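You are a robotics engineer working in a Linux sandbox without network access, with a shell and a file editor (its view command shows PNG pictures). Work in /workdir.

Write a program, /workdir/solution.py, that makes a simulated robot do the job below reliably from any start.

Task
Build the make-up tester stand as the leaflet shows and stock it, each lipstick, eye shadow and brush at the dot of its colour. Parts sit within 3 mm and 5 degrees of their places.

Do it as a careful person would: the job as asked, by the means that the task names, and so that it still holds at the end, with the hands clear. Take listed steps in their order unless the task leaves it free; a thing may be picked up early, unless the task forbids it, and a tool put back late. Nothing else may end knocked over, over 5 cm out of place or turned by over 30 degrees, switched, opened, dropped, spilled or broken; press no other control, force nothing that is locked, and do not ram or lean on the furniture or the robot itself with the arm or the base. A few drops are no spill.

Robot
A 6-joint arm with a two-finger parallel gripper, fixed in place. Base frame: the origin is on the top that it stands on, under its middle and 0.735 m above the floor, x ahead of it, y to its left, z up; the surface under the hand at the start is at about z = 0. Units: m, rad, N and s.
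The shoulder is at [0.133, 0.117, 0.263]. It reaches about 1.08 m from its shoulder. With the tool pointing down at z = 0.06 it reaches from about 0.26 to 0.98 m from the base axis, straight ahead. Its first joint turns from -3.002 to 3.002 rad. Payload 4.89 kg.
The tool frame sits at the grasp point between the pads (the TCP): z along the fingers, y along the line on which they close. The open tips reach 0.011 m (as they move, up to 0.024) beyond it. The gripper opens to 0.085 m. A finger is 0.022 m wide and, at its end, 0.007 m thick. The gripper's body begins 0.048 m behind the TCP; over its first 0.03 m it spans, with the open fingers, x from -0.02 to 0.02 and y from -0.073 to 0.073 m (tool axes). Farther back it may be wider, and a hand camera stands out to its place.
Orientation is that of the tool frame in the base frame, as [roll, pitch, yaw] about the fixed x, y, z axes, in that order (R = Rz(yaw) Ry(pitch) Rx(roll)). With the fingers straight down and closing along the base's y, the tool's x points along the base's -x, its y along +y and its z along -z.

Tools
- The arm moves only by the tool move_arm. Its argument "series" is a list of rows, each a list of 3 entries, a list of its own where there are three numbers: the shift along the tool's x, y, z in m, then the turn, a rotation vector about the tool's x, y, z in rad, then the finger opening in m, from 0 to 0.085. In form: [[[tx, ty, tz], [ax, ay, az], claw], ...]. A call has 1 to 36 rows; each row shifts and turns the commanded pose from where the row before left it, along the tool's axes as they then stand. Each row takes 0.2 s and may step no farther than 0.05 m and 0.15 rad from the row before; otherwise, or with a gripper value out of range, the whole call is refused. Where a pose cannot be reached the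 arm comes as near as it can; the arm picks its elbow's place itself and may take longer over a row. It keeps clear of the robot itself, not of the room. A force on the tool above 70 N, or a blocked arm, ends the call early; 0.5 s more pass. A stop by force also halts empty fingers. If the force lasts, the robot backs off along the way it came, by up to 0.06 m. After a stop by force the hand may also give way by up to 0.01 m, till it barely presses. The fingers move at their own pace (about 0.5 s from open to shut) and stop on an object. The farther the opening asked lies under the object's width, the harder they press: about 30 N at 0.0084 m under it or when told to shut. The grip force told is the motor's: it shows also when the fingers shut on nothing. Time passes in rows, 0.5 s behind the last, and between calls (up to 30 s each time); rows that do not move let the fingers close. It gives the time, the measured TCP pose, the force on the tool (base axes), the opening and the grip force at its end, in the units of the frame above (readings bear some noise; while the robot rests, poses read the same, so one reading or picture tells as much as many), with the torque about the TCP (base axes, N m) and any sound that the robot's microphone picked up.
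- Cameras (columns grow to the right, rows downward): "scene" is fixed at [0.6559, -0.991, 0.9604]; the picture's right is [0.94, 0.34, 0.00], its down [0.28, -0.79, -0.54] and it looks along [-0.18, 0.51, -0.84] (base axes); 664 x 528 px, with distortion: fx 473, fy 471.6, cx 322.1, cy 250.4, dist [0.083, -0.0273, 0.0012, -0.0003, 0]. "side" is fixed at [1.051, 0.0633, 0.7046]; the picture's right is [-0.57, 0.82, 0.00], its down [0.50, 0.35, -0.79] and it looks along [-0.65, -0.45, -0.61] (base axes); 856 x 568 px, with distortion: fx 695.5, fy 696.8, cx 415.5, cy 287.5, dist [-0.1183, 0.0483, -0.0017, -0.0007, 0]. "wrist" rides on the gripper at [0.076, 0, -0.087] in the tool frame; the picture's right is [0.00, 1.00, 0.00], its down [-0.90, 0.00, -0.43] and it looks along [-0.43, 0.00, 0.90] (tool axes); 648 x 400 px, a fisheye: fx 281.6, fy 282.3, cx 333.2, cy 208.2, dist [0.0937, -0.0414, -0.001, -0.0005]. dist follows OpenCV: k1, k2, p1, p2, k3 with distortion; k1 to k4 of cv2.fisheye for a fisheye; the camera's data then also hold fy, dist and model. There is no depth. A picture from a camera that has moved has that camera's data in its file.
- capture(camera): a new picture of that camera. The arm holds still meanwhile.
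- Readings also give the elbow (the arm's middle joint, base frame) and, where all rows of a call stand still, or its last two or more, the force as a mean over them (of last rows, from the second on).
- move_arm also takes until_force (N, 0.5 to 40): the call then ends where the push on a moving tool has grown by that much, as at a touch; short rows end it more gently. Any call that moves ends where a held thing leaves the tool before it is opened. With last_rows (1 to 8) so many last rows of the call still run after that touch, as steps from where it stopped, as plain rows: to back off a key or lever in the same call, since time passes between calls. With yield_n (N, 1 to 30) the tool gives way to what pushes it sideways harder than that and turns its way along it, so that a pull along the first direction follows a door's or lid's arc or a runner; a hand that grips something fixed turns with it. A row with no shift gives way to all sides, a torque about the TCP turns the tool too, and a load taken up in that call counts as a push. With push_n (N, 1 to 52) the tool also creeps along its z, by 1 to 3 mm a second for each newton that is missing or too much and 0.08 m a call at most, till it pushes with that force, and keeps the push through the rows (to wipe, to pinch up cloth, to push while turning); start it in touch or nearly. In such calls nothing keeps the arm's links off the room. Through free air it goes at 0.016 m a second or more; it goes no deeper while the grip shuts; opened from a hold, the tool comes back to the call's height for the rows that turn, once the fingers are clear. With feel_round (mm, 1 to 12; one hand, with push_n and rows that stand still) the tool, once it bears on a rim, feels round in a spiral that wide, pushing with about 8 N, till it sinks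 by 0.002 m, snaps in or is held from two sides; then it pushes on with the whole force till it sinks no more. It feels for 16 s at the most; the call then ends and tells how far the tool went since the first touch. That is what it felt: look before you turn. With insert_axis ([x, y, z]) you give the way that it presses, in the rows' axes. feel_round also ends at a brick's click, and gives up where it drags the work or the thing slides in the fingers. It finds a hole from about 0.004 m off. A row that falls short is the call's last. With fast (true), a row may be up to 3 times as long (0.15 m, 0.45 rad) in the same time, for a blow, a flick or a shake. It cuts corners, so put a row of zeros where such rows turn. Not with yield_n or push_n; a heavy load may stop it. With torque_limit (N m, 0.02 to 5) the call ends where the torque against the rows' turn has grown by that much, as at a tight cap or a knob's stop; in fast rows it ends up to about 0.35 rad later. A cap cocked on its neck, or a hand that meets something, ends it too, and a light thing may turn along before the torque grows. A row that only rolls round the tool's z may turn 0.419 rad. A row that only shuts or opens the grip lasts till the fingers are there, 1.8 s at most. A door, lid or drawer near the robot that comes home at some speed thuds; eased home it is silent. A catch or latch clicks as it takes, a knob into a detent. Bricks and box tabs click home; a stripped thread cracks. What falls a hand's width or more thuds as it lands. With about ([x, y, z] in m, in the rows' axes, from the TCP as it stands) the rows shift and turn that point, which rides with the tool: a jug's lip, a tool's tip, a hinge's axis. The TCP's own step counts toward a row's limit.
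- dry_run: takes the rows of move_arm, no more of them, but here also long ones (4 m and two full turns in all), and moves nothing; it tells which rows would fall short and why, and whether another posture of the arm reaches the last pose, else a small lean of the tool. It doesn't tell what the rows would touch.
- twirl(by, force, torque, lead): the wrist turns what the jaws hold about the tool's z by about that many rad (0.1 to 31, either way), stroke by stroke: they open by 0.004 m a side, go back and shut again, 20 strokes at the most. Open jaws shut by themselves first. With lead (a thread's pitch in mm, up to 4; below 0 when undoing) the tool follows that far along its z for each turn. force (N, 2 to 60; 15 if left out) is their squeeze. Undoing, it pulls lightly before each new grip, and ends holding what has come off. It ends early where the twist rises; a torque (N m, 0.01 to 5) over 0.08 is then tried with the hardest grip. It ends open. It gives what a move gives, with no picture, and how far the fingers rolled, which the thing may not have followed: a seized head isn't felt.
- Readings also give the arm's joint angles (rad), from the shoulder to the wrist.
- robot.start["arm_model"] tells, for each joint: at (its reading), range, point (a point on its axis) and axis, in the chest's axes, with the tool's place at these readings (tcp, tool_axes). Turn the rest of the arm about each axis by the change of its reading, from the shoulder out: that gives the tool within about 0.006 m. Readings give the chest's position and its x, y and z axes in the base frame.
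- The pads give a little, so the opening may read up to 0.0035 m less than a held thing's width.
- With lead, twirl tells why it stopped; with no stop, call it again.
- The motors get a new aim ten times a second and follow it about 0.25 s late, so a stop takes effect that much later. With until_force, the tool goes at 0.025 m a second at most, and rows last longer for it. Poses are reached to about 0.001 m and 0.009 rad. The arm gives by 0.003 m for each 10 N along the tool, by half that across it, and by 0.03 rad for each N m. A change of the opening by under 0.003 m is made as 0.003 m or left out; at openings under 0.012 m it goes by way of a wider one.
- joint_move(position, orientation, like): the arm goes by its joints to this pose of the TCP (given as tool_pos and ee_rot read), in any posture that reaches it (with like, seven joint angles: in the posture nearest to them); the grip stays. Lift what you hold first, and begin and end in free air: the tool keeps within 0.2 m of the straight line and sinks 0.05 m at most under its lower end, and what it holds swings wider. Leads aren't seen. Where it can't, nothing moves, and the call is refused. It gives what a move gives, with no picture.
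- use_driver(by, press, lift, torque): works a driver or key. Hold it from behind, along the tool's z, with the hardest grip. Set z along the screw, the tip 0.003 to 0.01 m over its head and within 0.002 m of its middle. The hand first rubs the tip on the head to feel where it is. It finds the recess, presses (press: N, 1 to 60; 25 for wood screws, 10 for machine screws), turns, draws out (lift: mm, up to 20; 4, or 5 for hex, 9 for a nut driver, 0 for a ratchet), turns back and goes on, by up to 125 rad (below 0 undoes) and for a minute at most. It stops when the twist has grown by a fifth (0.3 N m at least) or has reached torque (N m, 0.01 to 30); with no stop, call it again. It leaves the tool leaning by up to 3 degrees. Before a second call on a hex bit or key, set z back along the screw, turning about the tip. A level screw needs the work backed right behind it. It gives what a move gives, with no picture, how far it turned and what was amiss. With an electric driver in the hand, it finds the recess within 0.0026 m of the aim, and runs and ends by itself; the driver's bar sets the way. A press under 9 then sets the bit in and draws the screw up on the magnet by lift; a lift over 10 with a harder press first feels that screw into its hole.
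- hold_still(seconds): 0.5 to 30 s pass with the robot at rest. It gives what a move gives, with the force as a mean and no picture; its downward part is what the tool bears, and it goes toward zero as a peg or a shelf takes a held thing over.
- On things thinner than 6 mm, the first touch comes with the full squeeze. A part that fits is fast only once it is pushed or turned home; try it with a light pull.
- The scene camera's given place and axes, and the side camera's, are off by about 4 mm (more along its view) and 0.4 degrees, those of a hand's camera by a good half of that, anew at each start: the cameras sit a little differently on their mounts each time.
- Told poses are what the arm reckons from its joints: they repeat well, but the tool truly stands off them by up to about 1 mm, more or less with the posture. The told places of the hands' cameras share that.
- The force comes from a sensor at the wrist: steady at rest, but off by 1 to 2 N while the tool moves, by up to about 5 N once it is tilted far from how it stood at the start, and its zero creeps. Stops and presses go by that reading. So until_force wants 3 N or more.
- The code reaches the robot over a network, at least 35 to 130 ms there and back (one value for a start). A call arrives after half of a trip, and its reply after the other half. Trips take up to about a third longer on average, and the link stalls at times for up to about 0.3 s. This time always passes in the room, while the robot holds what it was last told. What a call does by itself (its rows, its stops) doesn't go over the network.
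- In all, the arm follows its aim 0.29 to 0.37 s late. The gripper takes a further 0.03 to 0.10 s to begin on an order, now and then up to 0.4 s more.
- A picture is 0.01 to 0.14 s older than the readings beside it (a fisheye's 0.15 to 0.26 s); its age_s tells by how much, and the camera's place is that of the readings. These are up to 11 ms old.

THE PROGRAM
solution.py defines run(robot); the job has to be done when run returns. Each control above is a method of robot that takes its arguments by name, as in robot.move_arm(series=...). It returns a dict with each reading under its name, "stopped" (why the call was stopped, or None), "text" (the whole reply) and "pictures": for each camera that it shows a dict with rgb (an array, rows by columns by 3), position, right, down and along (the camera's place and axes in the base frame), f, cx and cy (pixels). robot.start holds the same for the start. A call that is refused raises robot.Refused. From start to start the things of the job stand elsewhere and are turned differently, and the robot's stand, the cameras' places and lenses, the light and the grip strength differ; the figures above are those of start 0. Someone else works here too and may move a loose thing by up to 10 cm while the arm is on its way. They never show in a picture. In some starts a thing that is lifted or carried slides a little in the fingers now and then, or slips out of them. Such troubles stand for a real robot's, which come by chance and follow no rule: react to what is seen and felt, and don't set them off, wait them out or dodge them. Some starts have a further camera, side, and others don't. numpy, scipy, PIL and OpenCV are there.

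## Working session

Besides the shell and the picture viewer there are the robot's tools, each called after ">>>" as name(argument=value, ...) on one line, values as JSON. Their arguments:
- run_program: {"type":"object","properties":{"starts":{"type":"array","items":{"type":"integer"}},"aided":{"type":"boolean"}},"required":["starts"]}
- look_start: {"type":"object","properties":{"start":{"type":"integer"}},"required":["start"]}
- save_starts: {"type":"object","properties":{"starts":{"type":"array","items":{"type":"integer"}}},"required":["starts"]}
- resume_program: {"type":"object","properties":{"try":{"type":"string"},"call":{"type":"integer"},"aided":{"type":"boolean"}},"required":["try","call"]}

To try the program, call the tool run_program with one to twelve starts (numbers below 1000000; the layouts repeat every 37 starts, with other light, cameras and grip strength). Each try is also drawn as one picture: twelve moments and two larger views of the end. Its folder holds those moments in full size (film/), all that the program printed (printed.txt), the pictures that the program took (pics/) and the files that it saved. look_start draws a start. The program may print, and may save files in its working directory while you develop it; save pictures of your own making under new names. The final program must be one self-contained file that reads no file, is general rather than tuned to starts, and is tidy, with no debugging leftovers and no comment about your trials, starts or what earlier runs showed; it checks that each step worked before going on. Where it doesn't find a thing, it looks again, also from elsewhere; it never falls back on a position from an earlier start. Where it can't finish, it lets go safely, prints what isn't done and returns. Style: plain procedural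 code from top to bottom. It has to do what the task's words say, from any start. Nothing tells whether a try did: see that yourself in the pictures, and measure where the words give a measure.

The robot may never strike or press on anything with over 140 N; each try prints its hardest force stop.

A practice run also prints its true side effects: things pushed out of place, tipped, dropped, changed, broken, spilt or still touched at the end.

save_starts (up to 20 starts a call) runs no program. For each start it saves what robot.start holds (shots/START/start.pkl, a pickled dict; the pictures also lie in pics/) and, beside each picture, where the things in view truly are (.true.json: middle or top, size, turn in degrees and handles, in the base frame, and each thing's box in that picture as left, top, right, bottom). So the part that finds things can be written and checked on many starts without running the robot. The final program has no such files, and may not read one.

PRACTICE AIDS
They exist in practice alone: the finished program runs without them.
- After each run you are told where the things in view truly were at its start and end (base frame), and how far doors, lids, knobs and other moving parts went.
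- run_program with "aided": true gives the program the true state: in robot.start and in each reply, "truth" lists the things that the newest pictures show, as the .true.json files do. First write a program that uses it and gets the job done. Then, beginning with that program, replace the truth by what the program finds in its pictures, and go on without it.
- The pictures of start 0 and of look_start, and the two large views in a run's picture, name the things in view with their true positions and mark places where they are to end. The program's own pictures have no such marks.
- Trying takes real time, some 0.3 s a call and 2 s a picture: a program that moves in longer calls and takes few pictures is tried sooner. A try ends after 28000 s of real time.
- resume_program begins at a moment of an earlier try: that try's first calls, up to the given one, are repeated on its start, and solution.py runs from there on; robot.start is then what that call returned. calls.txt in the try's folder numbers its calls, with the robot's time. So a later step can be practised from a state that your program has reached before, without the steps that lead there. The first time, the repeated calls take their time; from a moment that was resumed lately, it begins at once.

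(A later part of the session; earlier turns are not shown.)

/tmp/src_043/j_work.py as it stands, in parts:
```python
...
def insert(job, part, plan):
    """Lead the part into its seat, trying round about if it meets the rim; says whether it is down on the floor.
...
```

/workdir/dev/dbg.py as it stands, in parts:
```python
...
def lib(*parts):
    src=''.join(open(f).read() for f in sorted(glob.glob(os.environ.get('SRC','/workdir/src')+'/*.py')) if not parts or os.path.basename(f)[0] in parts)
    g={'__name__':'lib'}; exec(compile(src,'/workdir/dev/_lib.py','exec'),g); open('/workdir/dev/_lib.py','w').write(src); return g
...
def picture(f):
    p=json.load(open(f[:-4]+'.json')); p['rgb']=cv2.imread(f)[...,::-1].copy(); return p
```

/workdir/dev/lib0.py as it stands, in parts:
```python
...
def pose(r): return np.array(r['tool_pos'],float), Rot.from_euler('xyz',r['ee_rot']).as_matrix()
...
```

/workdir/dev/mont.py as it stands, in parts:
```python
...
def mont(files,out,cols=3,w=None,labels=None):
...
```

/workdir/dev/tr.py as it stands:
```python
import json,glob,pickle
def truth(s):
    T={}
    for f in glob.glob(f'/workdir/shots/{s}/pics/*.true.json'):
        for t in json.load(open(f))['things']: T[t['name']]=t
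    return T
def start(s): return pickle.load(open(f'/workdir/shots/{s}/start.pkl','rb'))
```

View /workdir/runs/043_start139/film.png

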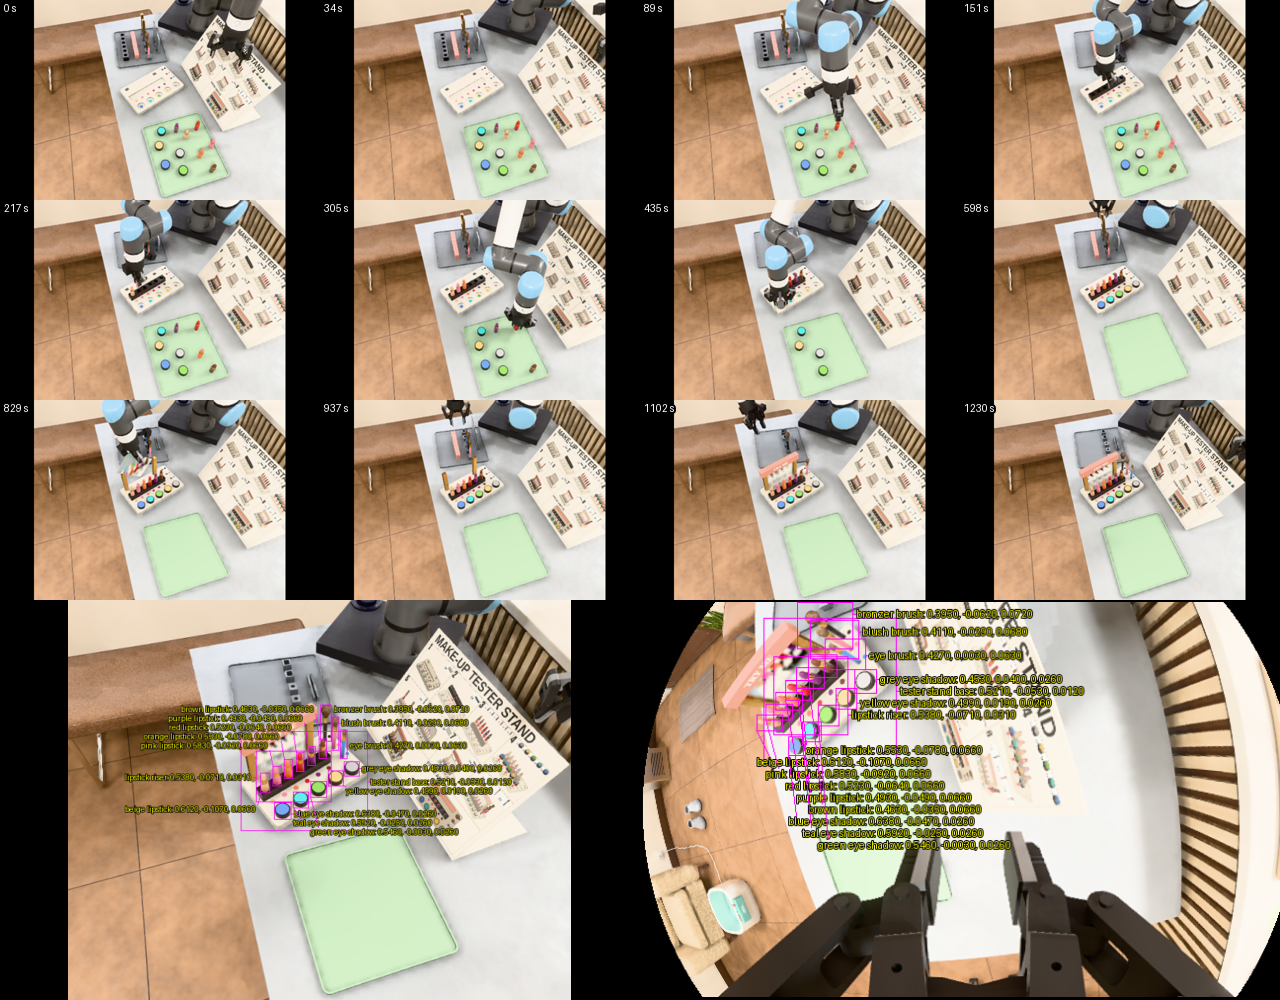

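```bash
cd /workdir && cat dev/mont.py && cat > dev/ends.py <<'E'
import sys,glob,json,re,numpy as np,cv2
sys.path.insert(0,'/workdir/dev')
from mont import mont
from dbg import picture,lib
L=lib(); ims=[];lab=[]
B={137:(.425,-.432),138:(.644,.034),139:(.521,-.053),140:(.591,.048),141:(.551,-.047),142:(.344,-.442),143:(.374,-.426),144:(.499,-.001),145:(.496,.001),146:(.387,-.468),147:(.55,-.053),148:(.409,-.456)}
for s in map(int,sys.argv[2:]):
    r=f'/workdir/runs/{sys.argv[1]}_start{s}'
    P=sorted(glob.glob(r+'/pics/*_wrist.png'))
    print(s,len(P),len(glob.glob(r+'/pics/*_scene.png')))
    for f in P[-3:]:
        v=L['make_view'](picture(f)); c=L['project'](v,np.array([*B[s],.07]))
        im=cv2.copyMakeBorder(cv2.imread(f),300,300,300,300,0); x,y=np.int32(np.ravel(c))+300
        ims.append(im[y-150:y+150,x-170:x+170]); lab.append(f'{s} {f.split("/")[-1][:3]}')
mont(ims,'/workdir/v/'+('a' if int(sys.argv[2])<143 else 'b')+'.png',6,330,lab)
E
cd dev && python3 ends.py 043 137 138 139 140 141 142 && python3 ends.py 043 143 144 145 146 147 148; head -5 ../runs/043_start139/calls.txt
```

```text
import sys,cv2,numpy as np
def mont(files,out,cols=3,w=None,labels=None):
    ims=[cv2.imread(f) if isinstance(f,str) else f for f in files]
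    if w: ims=[cv2.resize(i,(w,int(i.shape[0]*w/i.shape[1])),interpolation=cv2.INTER_AREA if w<i.shape[1] else cv2.INTER_CUBIC) for i in ims]
    H=max(i.shape[0] for i in ims);W=max(i.shape[1] for i in ims)
    rows=(len(ims)+cols-1)//cols
    M=np.zeros((rows*H,cols*W,3),np.uint8)
    for k,i in enumerate(ims):
        if i.ndim==2: i=cv2.cvtColor(i,cv2.COLOR_GRAY2BGR)
        i=i.copy()
        if labels: cv2.putText(i,str(labels[k]),(4,16),0,0.55,(0,0,0),3);cv2.putText(i,str(labels[k]),(4,16),0,0.55,(0,255,255),1)
        M[k//cols*H:k//cols*H+i.shape[0],k%cols*W:k%cols*W+i.shape[1]]=i
    cv2.imwrite(out,M)
if __name__=='__main__':
    mont(sys.argv[4:],sys.argv[1],int(sys.argv[2]),int(sys.argv[3]) or None,[f.split('/')[-1][:-4] for f in sys.argv[4:]])
137 121 5
138 121 4
139 159 5
140 128 5
141 134 6
142 121 5
143 115 4
144 132 6
145 133 6
146 117 4
147 126 5
148 121 5
1 0.2 s capture
2 0.3 s capture
3 1.1 s capture
4 1.2 s capture
5 4.7 s move_arm
```

View /workdir/v/a.png

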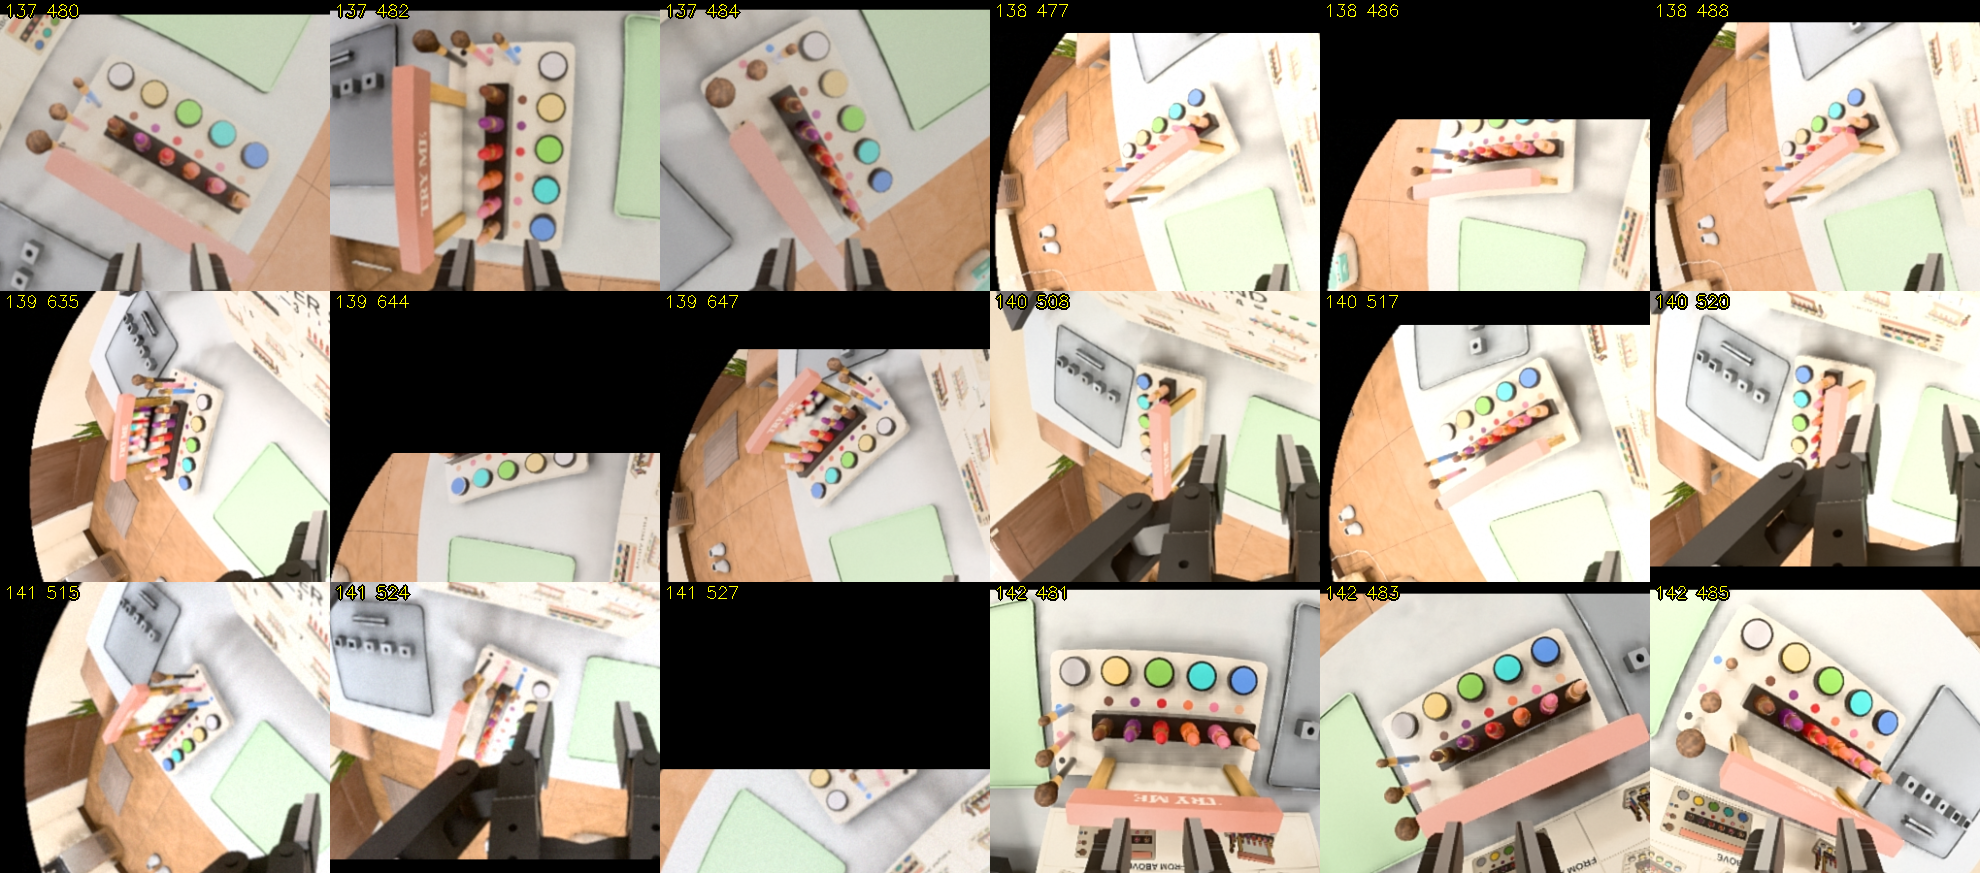

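View /workdir/v/b.png

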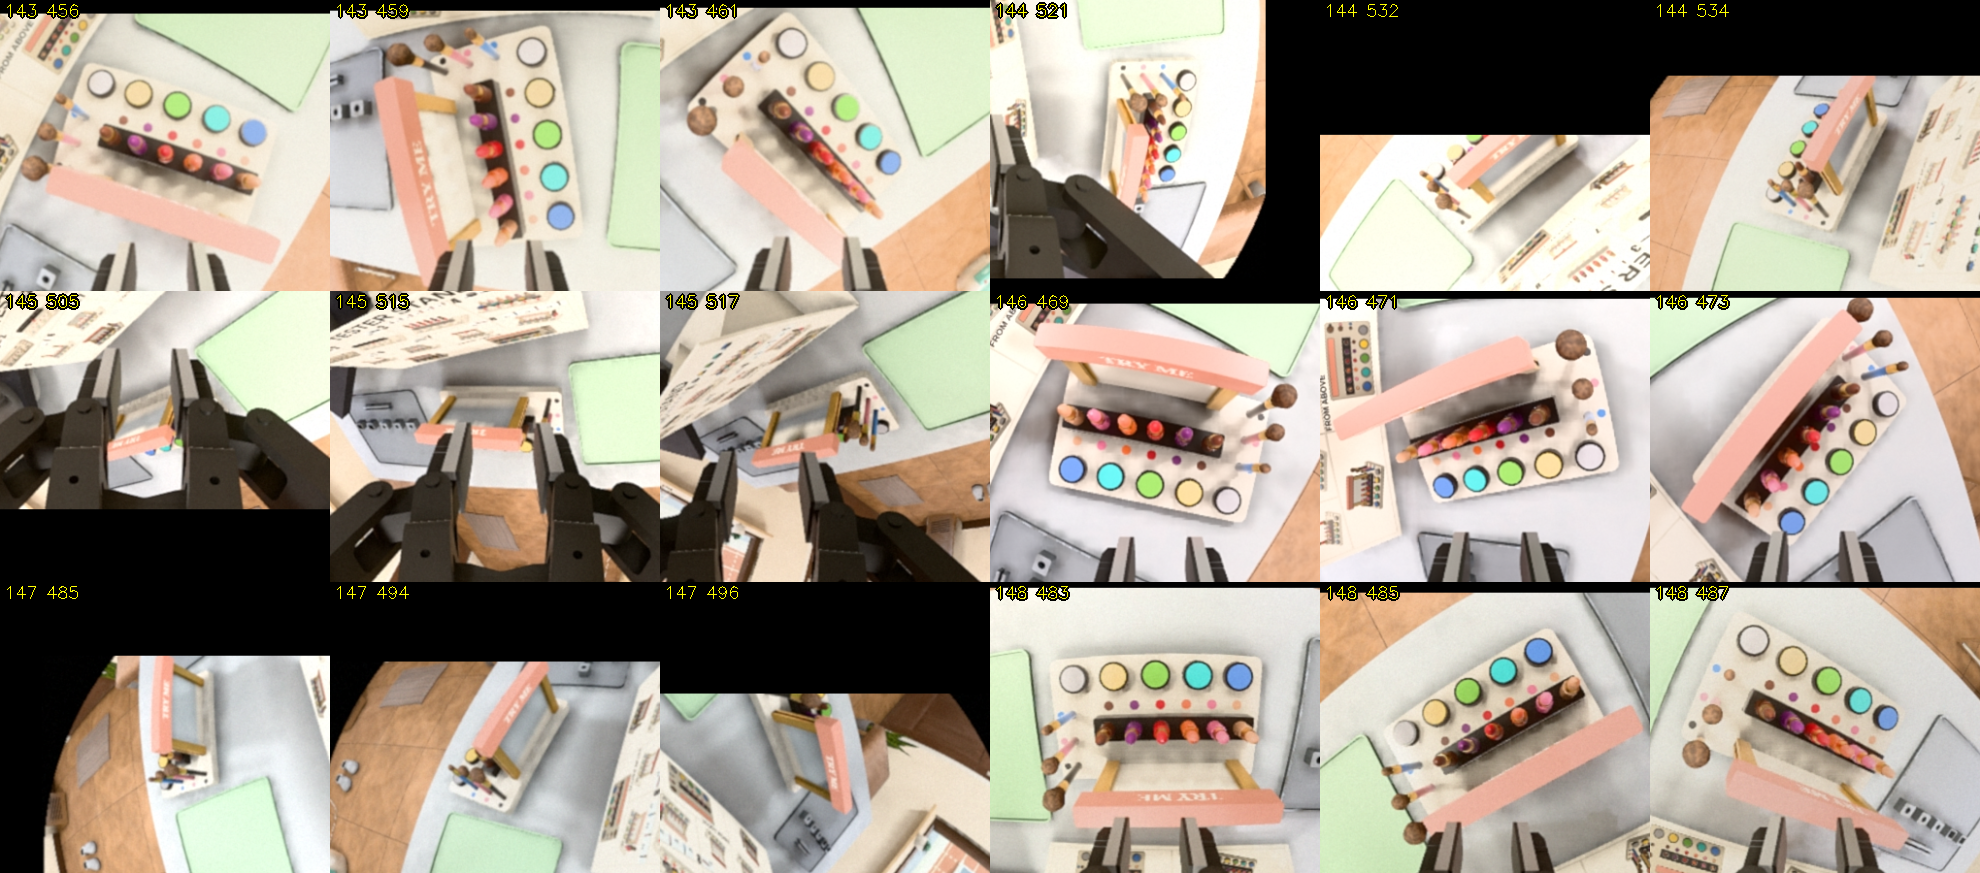

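```bash
cd /workdir && cat > dev/ends2.py <<'E'
import sys,glob,json,re,numpy as np,cv2
sys.path.insert(0,'/workdir/dev')
from mont import mont
from dbg import picture,lib
L=lib(); ims=[];lab=[]
B={138:(.644,.034),139:(.521,-.053),140:(.591,.048),141:(.551,-.047),144:(.499,-.001),145:(.496,.001),147:(.55,-.053)}
for s in B:
    r=f'/workdir/runs/043_start{s}'
    P=sorted(glob.glob(r+'/pics/*_wrist.png')); k=0
    for f in P[::-1]:
        v=L['make_view'](picture(f)); to=np.array([*B[s],.05])-v.pose[:3,3]
        if L['angle_between'](to,v.pose[:3,2])<0.2 and np.linalg.norm(to)<0.4 and k<3:
            c=L['project'](v,np.array([*B[s],.07])); k+=1
            im=cv2.copyMakeBorder(cv2.imread(f),300,300,300,300,0); x,y=np.int32(np.ravel(c))+300
            ims.append(im[y-150:y+150,x-170:x+170]); lab.append(f'{s} {f.split("/")[-1][:3]}')
        if k==3: break
mont(ims,'/workdir/v/a.png',6,330,lab)
P=sorted(glob.glob('/workdir/runs/043_start139/pics/*_wrist.png'))
P=[f for f in P if 330<int(f.split('/')[-1][:3])<560]
print(len(P))
mont(P,'/workdir/v/b.png',8,250,[f.split('/')[-1][:3] for f in P])
E
cd dev && python3 ends2.py; awk '$2>590 && $2<1000' ../runs/043_start139/calls.txt | awk '{printf "%s:%s:%s ",$1,$2,substr($4,1,1)}'
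```

```text
59
291:594.7:m 292:594.8:c 293:597.8:m 294:597.9:c 295:599.3:m 296:602.4:m 297:603.6:m 298:605.3:m 299:607.4:m 300:613.1:m 301:613.2:c 302:615.4:m 303:616.7:m 304:618.6:m 305:620.3:m 306:622.3:m 307:622.4:c 308:625.6:m 309:625.6:c 310:632.1:m 311:632.2:c 312:636.2:m 313:636.3:c 314:637.6:m 315:640.7:m 316:642.0:m 317:643.7:m 318:645.8:m 319:651.9:m 320:652.0:c 321:654.2:m 322:655.5:m 323:657.4:m 324:659.1:m 325:661.2:m 326:661.2:c 327:664.2:m 328:664.3:c 329:671.4:m 330:671.5:c 331:676.0:m 332:676.0:c 333:680.6:m 334:680.7:c 335:685.5:m 336:685.5:c 337:689.0:m 338:689.0:c 339:690.4:m 340:693.1:m 341:694.4:m 342:696.1:m 343:698.2:m 344:704.2:m 345:704.3:c 346:706.6:m 347:706.7:c 348:710.1:m 349:710.2:c 350:712.4:m 351:713.7:m 352:714.9:m 353:718.4:m 354:722.5:m 355:722.5:c 356:724.9:m 357:726.2:m 358:729.7:m 359:730.9:m 360:735.0:m 361:735.1:c 362:737.5:m 363:738.8:m 364:742.2:m 365:743.4:m 366:747.5:m 367:747.6:c 368:750.0:m 369:751.3:m 370:754.6:m 371:755.8:m 372:759.7:m 373:759.8:c 374:762.2:m 375:763.5:m 376:767.0:m 377:768.3:m 378:772.4:m 379:772.4:c 380:774.9:m 381:776.1:m 382:779.5:m 383:780.8:m 384:784.8:m 385:784.9:c 386:787.3:m 387:788.6:m 388:791.8:m 389:793.0:m 390:796.9:m 391:797.0:c 392:799.5:m 393:800.7:m 394:804.0:m 395:805.2:m 396:809.1:m 397:809.2:c 398:811.6:m 399:812.9:m 400:816.5:m 401:817.7:m 402:821.8:m 403:821.9:c 404:824.4:m 405:825.6:m 406:829.0:m 407:830.3:m 408:834.4:m 409:834.4:c 410:836.8:m 411:838.1:m 412:841.1:m 413:842.6:m 414:846.4:m 415:846.5:c 416:849.0:m 417:850.2:m 418:853.8:m 419:855.0:m 420:859.1:m 421:859.2:c 422:861.7:m 423:863.0:m 424:866.5:m 425:867.8:m 426:871.8:m 427:871.9:c 428:878.0:m 429:879.7:m 430:881.4:m 431:883.2:m 432:887.0:m 433:887.1:c 434:887.2:c 435:887.4:c 436:891.0:m 437:891.0:c 438:894.9:m 439:894.9:c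 440:898.7:m 441:898.8:c 442:904.9:m 443:905.0:c 444:909.2:m 445:909.3:c 446:914.0:m 447:914.1:c 448:916.8:m 449:916.9:c 450:920.7:m 451:920.8:c 452:925.4:m 453:925.5:c 454:928.2:m 455:928.3:c 456:932.5:m 457:932.6:c 458:936.9:m 459:937.0:c 460:939.3:m 461:939.3:c 462:941.7:m 463:941.8:c 464:945.6:m 465:945.7:c 466:947.1:m 467:949.7:m 468:951.0:m 469:952.7:m 470:954.8:m 471:961.2:m 472:961.3:c 473:963.6:m 474:963.7:c 475:966.7:m 476:966.8:c 477:969.0:m 478:970.3:m 479:976.2:m 480:977.8:m 481:979.7:m 482:979.8:c 483:982.8:m 484:982.8:c 485:990.0:m 486:990.1:c 487:994.9:m 488:995.0:c 489:996.4:m 490:999.1:m 
```

View /workdir/v/a.png

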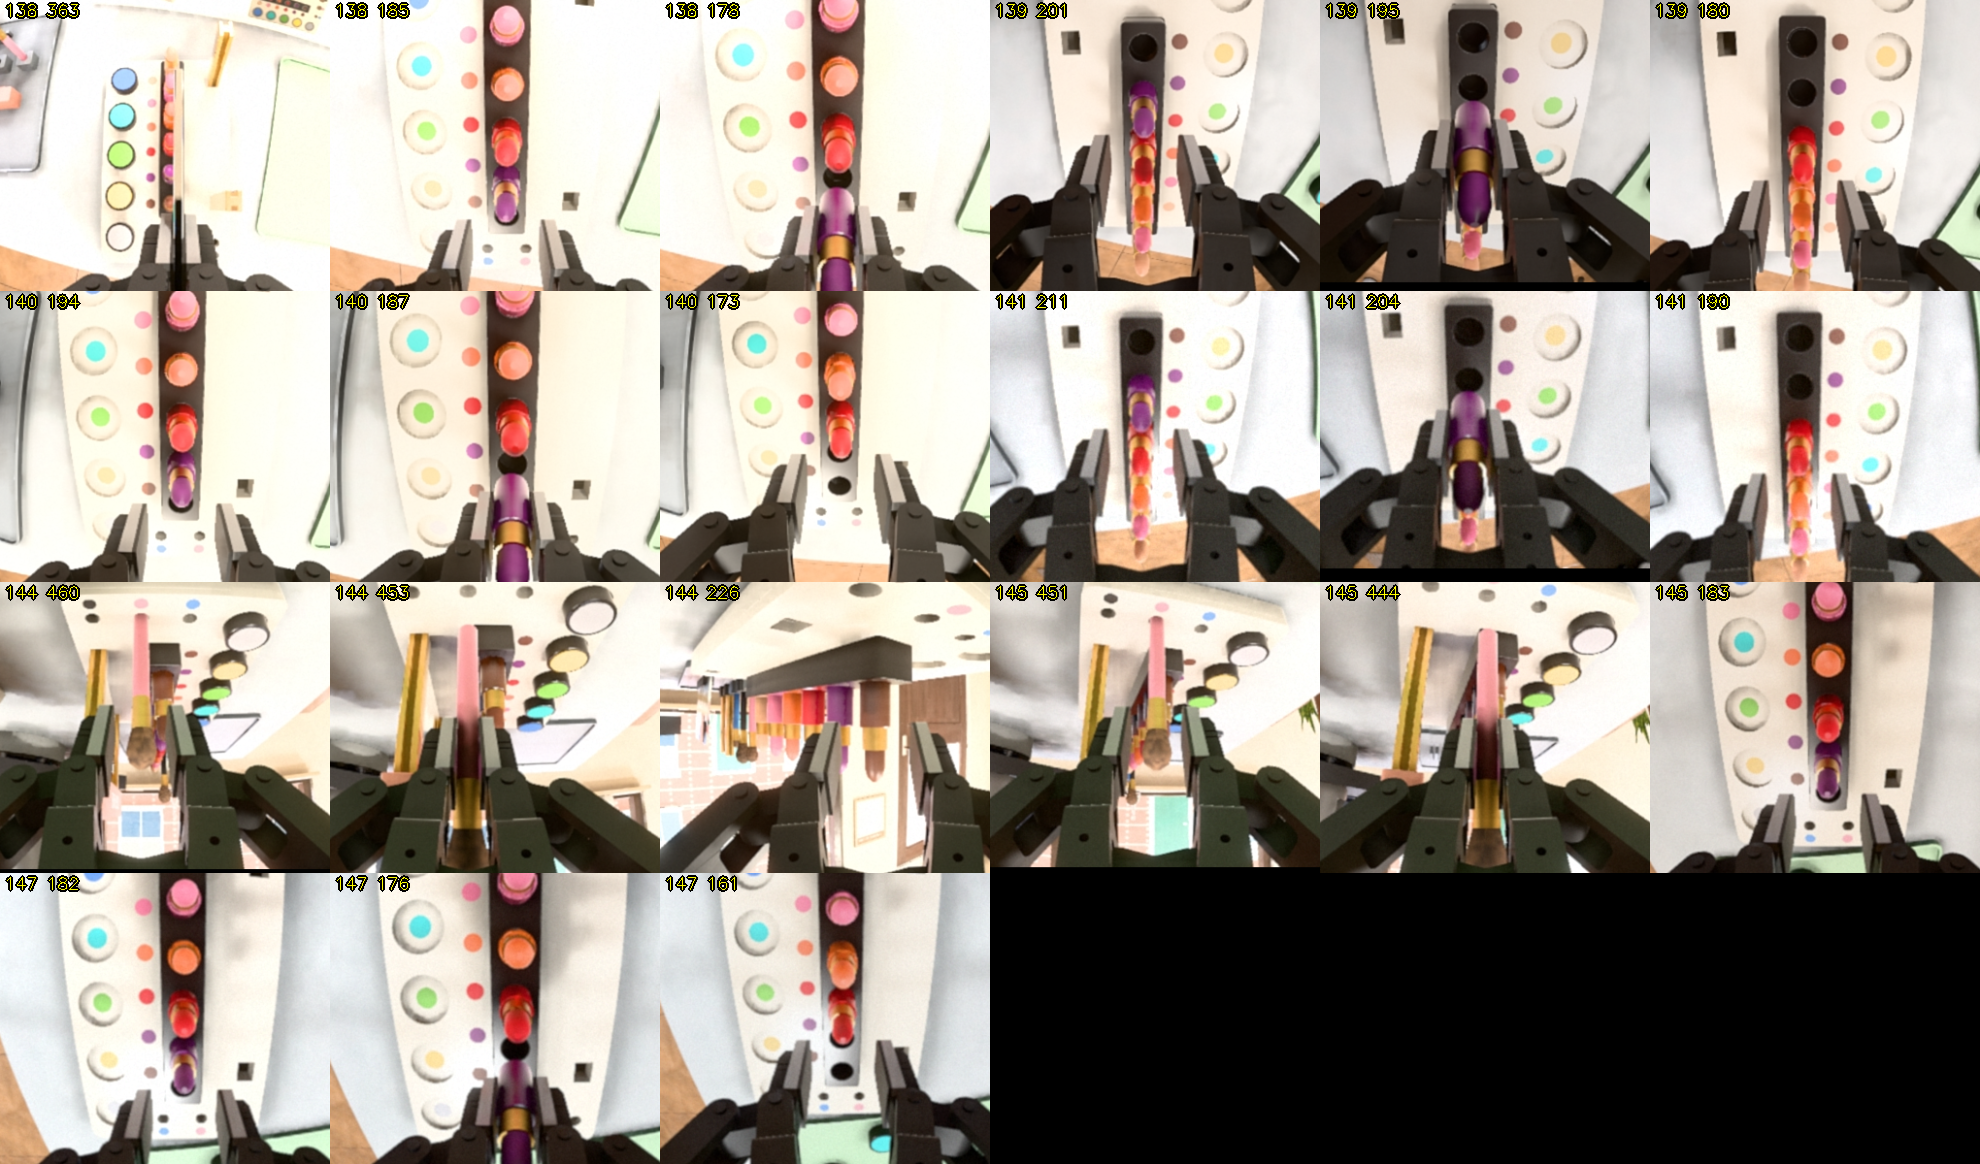

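View /workdir/v/b.png

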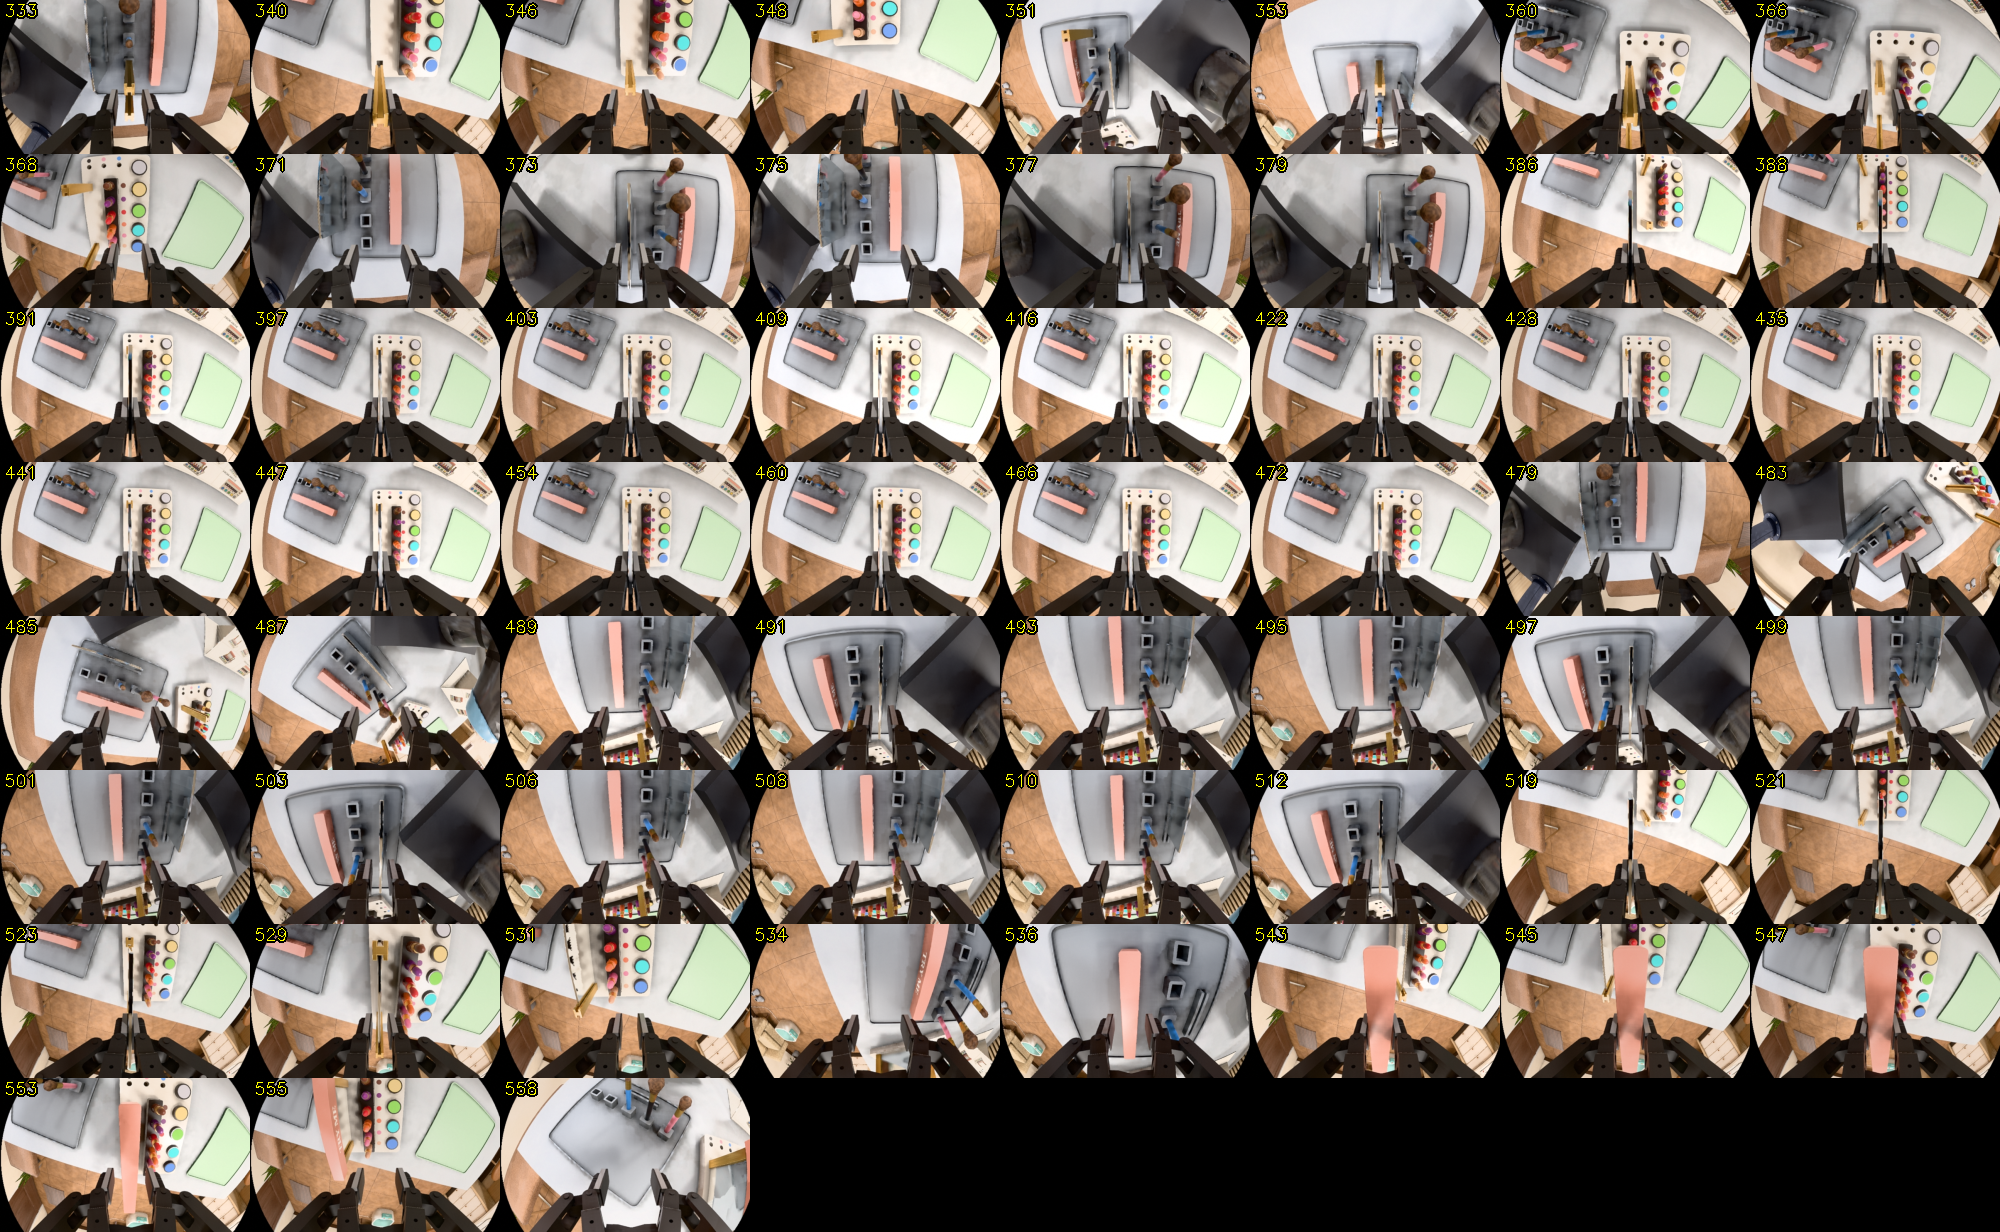

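```bash
cd /workdir && dev/build.sh dev/exp4.py && cat src/b_shapes.py | sed -n 95,153p && cat src/d_camera.py | sed -n 90,218p
```

```text
        edges += [line_edge((9 * i, 6.8 * j, 2), (9 * i, 6.8 * j, 132), X * i, Y * j, 4.0),
                  line_edge((9 * i, 2.8 * j, 0), (9 * i, 6.8 * j, 0), -Z, X * i, 1.0),
                  line_edge((0, 6.8 * j, 0), (9 * i, 6.8 * j, 0), -Z, Y * j, 2.0)]
    return shape_of([block(18, 14, (0, 135))], edges)


def mirror_shape():
    return shape_of([block(154, 4, (0, 103))], [box_edges(154, 3.6, 103)])


def header_shape():
    sockets = [rim_edge(rectangle(x, 0, 18.6, 14.4), 0, 2.0, -Z) for x in (-82, 82)]
    return shape_of([block(200, 23, (0, 31))], [box_edges(200, 23, 30.8, 5.0, 14)] + sockets)


def brush_shape(ferrule, head, half, tall):
    """A handle, a ferrule that widens to this width, and a head of this width and half length."""
    edges = [ring_edge(0, 0, 0, 5.1, -Z, True, 16), ring_edge(0, 0, 81.2, 5.1, 0 * Z, True, 16),
             ring_edge(0, 0, 101.5, ferrule / 2, 0 * Z, True, 16)]
    profile = [[(1, 5.1), (80, 5.1)], [(82, 5.1), (100.5, ferrule / 2)],
               [(102.5, ferrule / 2 + 0.2), (tall - half - 3, 0.465 * head)]]
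    stem = [rod(10.3, (0, 84)), rod(ferrule, (84, 102))]
    return shape_of(stem + [rod(0.75 * head, (102, tall)), rod(head, (107, tall - 6))], edges, profile,
                    [(tall - half, head / 2, half)], stem + [rod(0.8 * head, (tall - 1.6 * half, tall - 0.4 * half))])


HOLDERS = {"post": [block(28, 28, (-4, 21))], "brush": [rod(31, (-4, 21))], "mirror": [block(110, 20, (-4, 18))]}


def tip_reach(gap):
    """How far the finger tips stand out beyond the TCP at this opening."""
    return 0.011 + np.sqrt(0.0575 ** 2 - (gap / 2 - 0.0055) ** 2) - 0.044


def hand_blocks(gap):
    """The hand in the tool frame. The two pads come first."""
    side, tip = gap / 2 / MM, tip_reach(gap) / MM
    knuckle = 64 + 0.25 * side
    blocks = [block(22, (s * side, s * (side + 7.5)), (tip - 37.5, tip)) for s in (-1, 1)]
    for s in (-1, 1):
        blocks += [block(15, (s * (side + 5), s * (side + 13)), (tip - 38, tip - 16)),
                   block(27, (s * (side + 1), s * (side + 31)), (tip - 56, tip - 37)),
                   block(38, (s * (0.5 * side + 6), s * (0.5 * (side + 31 + knuckle))), (tip - 72, tip - 50))]
    return np.array(blocks + [block(40, 2 * knuckle, (-98, -58)), block(40, 56, (-60, -48)), rod(82, (-298, -86)),
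                              block((36, 98), 30, (-127, -84)), block((-60, -36), 38, (-127, -80))])


# The leaflet's frame lies in its sheet: x along the lower edge, z up the sheet, y to its back.
LEAFLET_LEAN = pose_of(axes=turn(-X * np.radians(30)))


def leaflet_shape():
    def frame(x0, x1, z0, z1):
        corners = [(x0, 0, z0), (x1, 0, z0), (x1, 0, z1), (x0, 0, z1)]
        return [line_edge(a, b, -Y, -Y, 6.0) for a, b in zip(corners, corners[1:] + corners[:1])]

    edges = frame(-210, 210, 3, 303) + frame(45, 159, 14, 80) + frame(51, 134, 67, 77) + frame(51, 134, 45, 58)
    foot = placed(inverse(LEAFLET_LEAN), [block(422, (2, 200), (0, 4))])
    return shape_of([block(422, (0, 4), (0, 305)), foot[0]], edges, opaque=NOTHING)


# ------------------------------------------------------------------ fitting a shape to the edges in pictures

def outline(shape, eye):
    """The shape's edge points and their directions that face an eye given in its own frame."""
    places, ways = shape.edges[:, :3], shape.edges[:, 3:6]
    sight = unit(eye - places)
    facing = np.maximum((sight * shape.edges[:, 6:9]).sum(1), (sight * shape.edges[:, 9:]).sum(1)) > 0.06
    places, ways = [places[facing]], [ways[facing]]
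    distance, bearing = np.hypot(eye[0], eye[1]), np.arctan2(eye[1], eye[0])
    for stretch in shape.profile:
        for (z0, r0), (z1, r1) in zip(stretch, stretch[1:]):
            count = max(1, int(np.hypot(z1 - z0, r1 - r0) / 1.5))
            share = (np.arange(count) + 0.5) / count
            z, r = (z0 + share * (z1 - z0)) * MM, (r0 + share * (r1 - r0)) * MM
            graze = (r + (r1 - r0) / (z1 - z0) * (eye[2] - z)) / max(distance, 1e-6)
            z, r, graze = (v[np.abs(graze) < 0.98] for v in (z, r, graze))
            for side in (-1, 1):
                a = bearing + side * np.arccos(graze)
                places.append(np.stack([r * np.cos(a), r * np.sin(a), z], 1))
                normal = np.stack([np.cos(a), np.sin(a), 0 * a - (r1 - r0) / (z1 - z0)], 1)
                ways.append(unit(np.cross(normal, eye - places[-1])))
    for height, radius, half in shape.balls:
        stretch = np.array([radius, radius, half])
        towards = (eye - Z * height) / stretch
        first = unit(np.cross(towards, (0.01, 0.001, 1)))
        axes, near = np.array([first, np.cross(unit(towards), first), Z]), 1 / (towards @ towards)
        ring = circle(28) @ axes * np.sqrt(max(0, 1 - near)) + towards * near
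        places.append(ring[ring[:, 2] > -0.3] * stretch + Z * height)
        ways.append(unit(np.cross(towards, ring[ring[:, 2] > -0.3]) * stretch))
    places, ways = np.vstack(places), np.vstack(ways)
    free = ~hidden_by(shape.opaque, places + unit(eye - places) * 0.002, eye, -0.0012)
    return places[free], ways[free]


def edge_points(view, shape, pose, screens, most=10 ** 4):
    """For each edge point in sight: its place, its pixel, and the edge's direction and normal in the picture."""
    places, ways = outline(shape, carried(inverse(pose), view.pose[:3, 3]))
    places, ways = (values[::len(places) // most + 1] for values in (places, ways))
    seen = in_sight(view, carried(pose, places), screens)
    places, ways = places[seen], ways[seen]
    pixels = project(view, carried(pose, places))
    along = unit(project(view, carried(pose, places + ways * 1e-4)) - pixels)
    return places, pixels, along, along[:, ::-1] * (1, -1)


def contrast_along(profiles):
    contrast = length(profiles[:, 3:] - profiles[:, :-3])
    return (contrast[:, 1:] + contrast[:, :-1]) / 2


def match_edges(view, shape, pose, screens, reach):
    """The picture's edge that lies next to each edge point of the shape, with a weight."""
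    places, pixels, along, normals = edge_points(view, shape, pose, screens)
    steps = np.arange(-2 * reach - 3, 2 * reach + 4) / 2
    across = pixels[:, None] + steps[:, None] * normals[:, None]
    colours = sum(sample(view.image, across + s * along[:, None]) for s in (-0.8, 0, 0.8)) / 3
    contrast, steps, rows = contrast_along(evened(colours)), steps[3:-3], np.arange(len(places))
    peaks = contrast[:, 1:-1] * (contrast[:, 1:-1] >= contrast[:, :-2]) * (contrast[:, 1:-1] > contrast[:, 2:])
    best = (np.minimum(peaks, 40 + 0.2 * peaks) * np.exp(-0.5 * (steps / (0.7 * reach)) ** 2)).argmax(1)
    weights = np.clip((peaks[rows, best] - 4) / 16, 0, 1)
    # On the evened scale an edge seems shifted towards its dark side, so its place is taken on a steeper scale.
    contrast = contrast_along((colours + 8) ** 1.5)
    best = (contrast[:, 1:-1] * (np.abs(steps - steps[best, None]) < 0.6)).argmax(1)
    left, middle, right = (contrast[rows, best + i] for i in range(3))
    offset = steps[best] + np.clip(0.25 * (right - left) / np.maximum(2 * middle - left - right, 1e-6), -0.4, 0.4)
    return SimpleNamespace(view=view, places=places, normals=normals, weights=weights,
                           pixels=pixels + normals * offset[:, None])


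def edge_errors(match, pose):
    return ((project(match.view, carried(pose, match.places)) - match.pixels) * match.normals).sum(1)


def nudged(pose, change, axes, pivot):
    """A pose after a shift and a turn, both in the given axes, the turn about a point of the part."""
    spin, centre = turn(axes @ change[3:]), carried(pose, pivot)
    return pose_of(centre + spin @ (pose[:3, 3] - centre) + axes @ change[:3], spin @ pose[:3, :3])


def best_nearby(views, shape, guess, screens, pivot, lever, span=0.008):
    """Among the poses near a guess, shifted over the table and turned on it, the one whose edges show best."""
    ticks = np.linspace(-span, span, 15)
    turns = np.unique(np.clip(ticks[::2], -0.15 * lever, 0.15 * lever))
    changes = np.stack(np.meshgrid(ticks, ticks, turns), -1).reshape(-1, 3)
    votes, count = np.zeros(len(changes)), 20
    for view in views:
        places, pixels, along, normals = edge_points(view, shape, guess, screens, 120)
        points = carried(guess, places)
        ways = X, Y, np.cross(Z, points - carried(guess, pivot)) / max(lever, 1e-6)
        slopes = np.array([(project(view, points + way * 1e-4) - pixels) / 1e-4 for way in ways])
        shown = sample(view.slopes, pixels + np.tensordot(changes, slopes, 1))
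        energy = np.einsum("cpk,pk->cp", shown, np.float32(squares(normals) - 0.5 * squares(along)))
        contrast = 1.5 * np.sqrt(np.maximum(energy, 0))
        votes, count = votes + np.minimum(contrast, 25 + 0.15 * contrast).sum(1), count + len(places)
    dx, dy, turned = changes[(votes * (1 - 0.02 * length(changes) / span)).argmax()]
    return votes.max() / count, nudged(guess, np.array([dx, dy, 0, 0, 0, turned / max(lever, 1e-6)]), np.eye(3), pivot)


def fit_shape(views, shape, guess, freedom, reaches, screens=NOTHING, axes=np.eye(3), pivot=np.zeros(3)):
    """The pose near a guess at which a shape's edges lie on those of the pictures.

    The freedom says how far the pose may be off in each of its six ways; the reaches, how many pixels away an edge
    is looked for in each round. The result holds the pose, the count of the edge points that found their edge,
    their share of those in sight, and their share of all (the support).
    """
    freedom, change = np.array(freedom, float), np.zeros(6)
    for reach in reaches:
        matches = [match_edges(v, shape, nudged(guess, change * freedom, axes, pivot), screens, reach) for v in views]
        weights = np.concatenate([[]] + [m.weights for m in matches])
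        if len(weights) < 8:
            return SimpleNamespace(pose=guess, count=0.0, share=0.0, support=0.0)

        def errors(c):
            pose = nudged(guess, c * freedom, axes, pivot)
            return np.concatenate([edge_errors(m, pose) for m in matches])

        slopes = np.stack([(errors(change + 1e-3 * e) - errors(change)) / 1e-3 for e in np.eye(6)], 1)
        for _ in range(4):
            error = errors(change)
            trust = weights / (1 + (error / (0.22 * reach)) ** 2) ** 2
            stiffness = slopes.T @ (slopes * trust[:, None]) + np.eye(6)
            change = change - np.linalg.solve(stiffness, slopes.T @ (trust * error) + change)
    found = (np.abs(errors(change)) < 0.8) * np.minimum(1, 2 * weights)
    pose = nudged(guess, change * freedom, axes, pivot)
    whole = sum(len(outline(shape, carried(inverse(pose), view.pose[:3, 3]))[0]) for view in views)
    return SimpleNamespace(pose=pose, count=found.sum(), share=found.mean(), support=found.sum() / whole)
```

>>> run_program(starts=[139,148])

```text
start 139: the program ran to its end; ended at 923 s after 439 calls; force stops 0; side effects: none; picture: runs/044_start139/film.png
truly, at the start (base frame, m): tester stand base middle [0.521, -0.053, 0.012], turned 155.0 degrees; lipstick riser middle [0.338, -0.332, 0.018], turned 39.0 degrees; beige lipstick middle [0.678, 0.192, 0.04], turned 7.0 degrees; pink lipstick middle [0.666, 0.297, 0.04], turned 134.0 degrees; orange lipstick middle [0.725, 0.272, 0.04], turned 50.0 degrees; red lipstick middle [0.619, 0.216, 0.04], turned 45.0 degrees; purple lipstick middle [0.67, 0.143, 0.04], turned -9.0 degrees; brown lipstick middle [0.756, 0.332, 0.04], turned 10.0 degrees; blue eye shadow middle [0.822, 0.168, 0.013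], turned 45.0 degrees; teal eye shadow middle [0.704, 0.091, 0.013], turned -168.0 degrees; green eye shadow middle [0.81, 0.237, 0.013], turned 45.0 degrees; yellow eye shadow middle [0.766, 0.111, 0.013], turned 45.0 degrees; grey eye shadow middle [0.754, 0.199, 0.013], turned 65.0 degrees; bronzer brush middle [0.304, -0.202, 0.071], turned 39.0 degrees; blush brush middle [0.343, -0.171, 0.067], turned 39.0 degrees; eye brush middle [0.265, -0.233, 0.062], turned 39.0 degrees
truly, at the end (base frame, m): tester stand base middle [0.521, -0.053, 0.012], turned 155.0 degrees; lipstick riser middle [0.538, -0.071, 0.031], turned -25.0 degrees; beige lipstick middle [0.613, -0.107, 0.066], turned -79.0 degrees; pink lipstick middle [0.583, -0.093, 0.066], turned -177.0 degrees; orange lipstick middle [0.554, -0.078, 0.066], turned 9.0 degrees; red lipstick middle [0.523, -0.064, 0.066], turned 20.0 degrees; purple lipstick middle [0.493, -0.049, 0.066], turned -36.0 degrees; brown lipstick middle [0.464, -0.036, 0.066], turned -15.0 degrees; blue eye shadow middle [0.638, -0.047, 0.026], turned -100.0 degrees; teal eye shadow middle [0.592, -0.025, 0.026], turned -88.0 degrees; green eye shadow middle [0.546, -0.003, 0.026], turned -71.0 degrees; yellow eye shadow middle [0.5, 0.019, 0.026], turned 124.0 degrees; grey eye shadow middle [0.454, 0.041, 0.026], turned 9.0 degrees; bronzer brush middle [0.395, -0.062, 0.072], turned -77.0 degrees; blush brush middle [0.411, -0.03, 0.068], turned 164.0 degrees; eye brush middle [0.427, 0.003, 0.063], turned 133.0 degrees
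The stand is built and stocked.

start 148: the program ran to its end; ended at 879 s after 413 calls; force stops 0; side effects: none; picture: runs/044_start148/film.png
truly, at the start (base frame, m): tester stand base middle [0.409, -0.456, 0.012], turned 91.0 degrees; lipstick riser middle [0.499, -0.805, 0.018], turned -94.0 degrees; beige lipstick middle [0.312, -0.178, 0.04], turned -92.0 degrees; pink lipstick middle [0.228, -0.14, 0.036], turned -15.0 degrees; orange lipstick middle [0.34, -0.07, 0.04], turned 90.0 degrees; red lipstick middle [0.285, -0.21, 0.04], turned 90.0 degrees; purple lipstick middle [0.332, -0.241, 0.04], turned 142.0 degrees; brown lipstick middle [0.229, -0.057, 0.036], turned 133.0 degrees; blue eye shadow middle [0.486, -0.104, 0.013], turned -42.0 degrees; teal eye shadow middle [0.429, -0.26, 0.013], turned -175.0 degrees; green eye shadow middle [0.412, -0.065, 0.013], turned 143.0 degrees; yellow eye shadow middle [0.463, -0.18, 0.013], turned 90.0 degrees; grey eye shadow middle [0.405, -0.14, 0.013], turned 90.0 degrees; bronzer brush middle [0.356, -0.747, 0.071], turned 88.0 degrees; blush brush middle [0.358, -0.697, 0.067], turned 88.0 degrees; eye brush middle [0.354, -0.797, 0.062], turned 88.0 degrees
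truly, at the end (base frame, m): tester stand base middle [0.409, -0.456, 0.012], turned 91.0 degrees; lipstick riser middle [0.401, -0.478, 0.031], turned 91.0 degrees; beige lipstick middle [0.403, -0.561, 0.066], turned -165.0 degrees; pink lipstick middle [0.401, -0.528, 0.066], turned 121.0 degrees; orange lipstick middle [0.401, -0.495, 0.066], turned 166.0 degrees; red lipstick middle [0.401, -0.462, 0.066], turned 1.0 degrees; purple lipstick middle [0.4, -0.428, 0.066], turned 53.0 degrees; brown lipstick middle [0.399, -0.396, 0.066], turned -120.0 degrees; blue eye shadow middle [0.466, -0.557, 0.026], turned -131.0 degrees; teal eye shadow middle [0.465, -0.506, 0.026], turned -129.0 degrees; green eye shadow middle [0.465, -0.455, 0.026], turned 174.0 degrees; yellow eye shadow middle [0.464, -0.404, 0.026], turned 136.0 degrees; grey eye shadow middle [0.463, -0.353, 0.026], turned 151.0 degrees; bronzer brush middle [0.345, -0.347, 0.072], turned 179.0 degrees; blush brush middle [0.38, -0.346, 0.068], turned 89.0 degrees; eye brush middle [0.417, -0.345, 0.063], turned 30.0 degrees
The stand is built and stocked.
```

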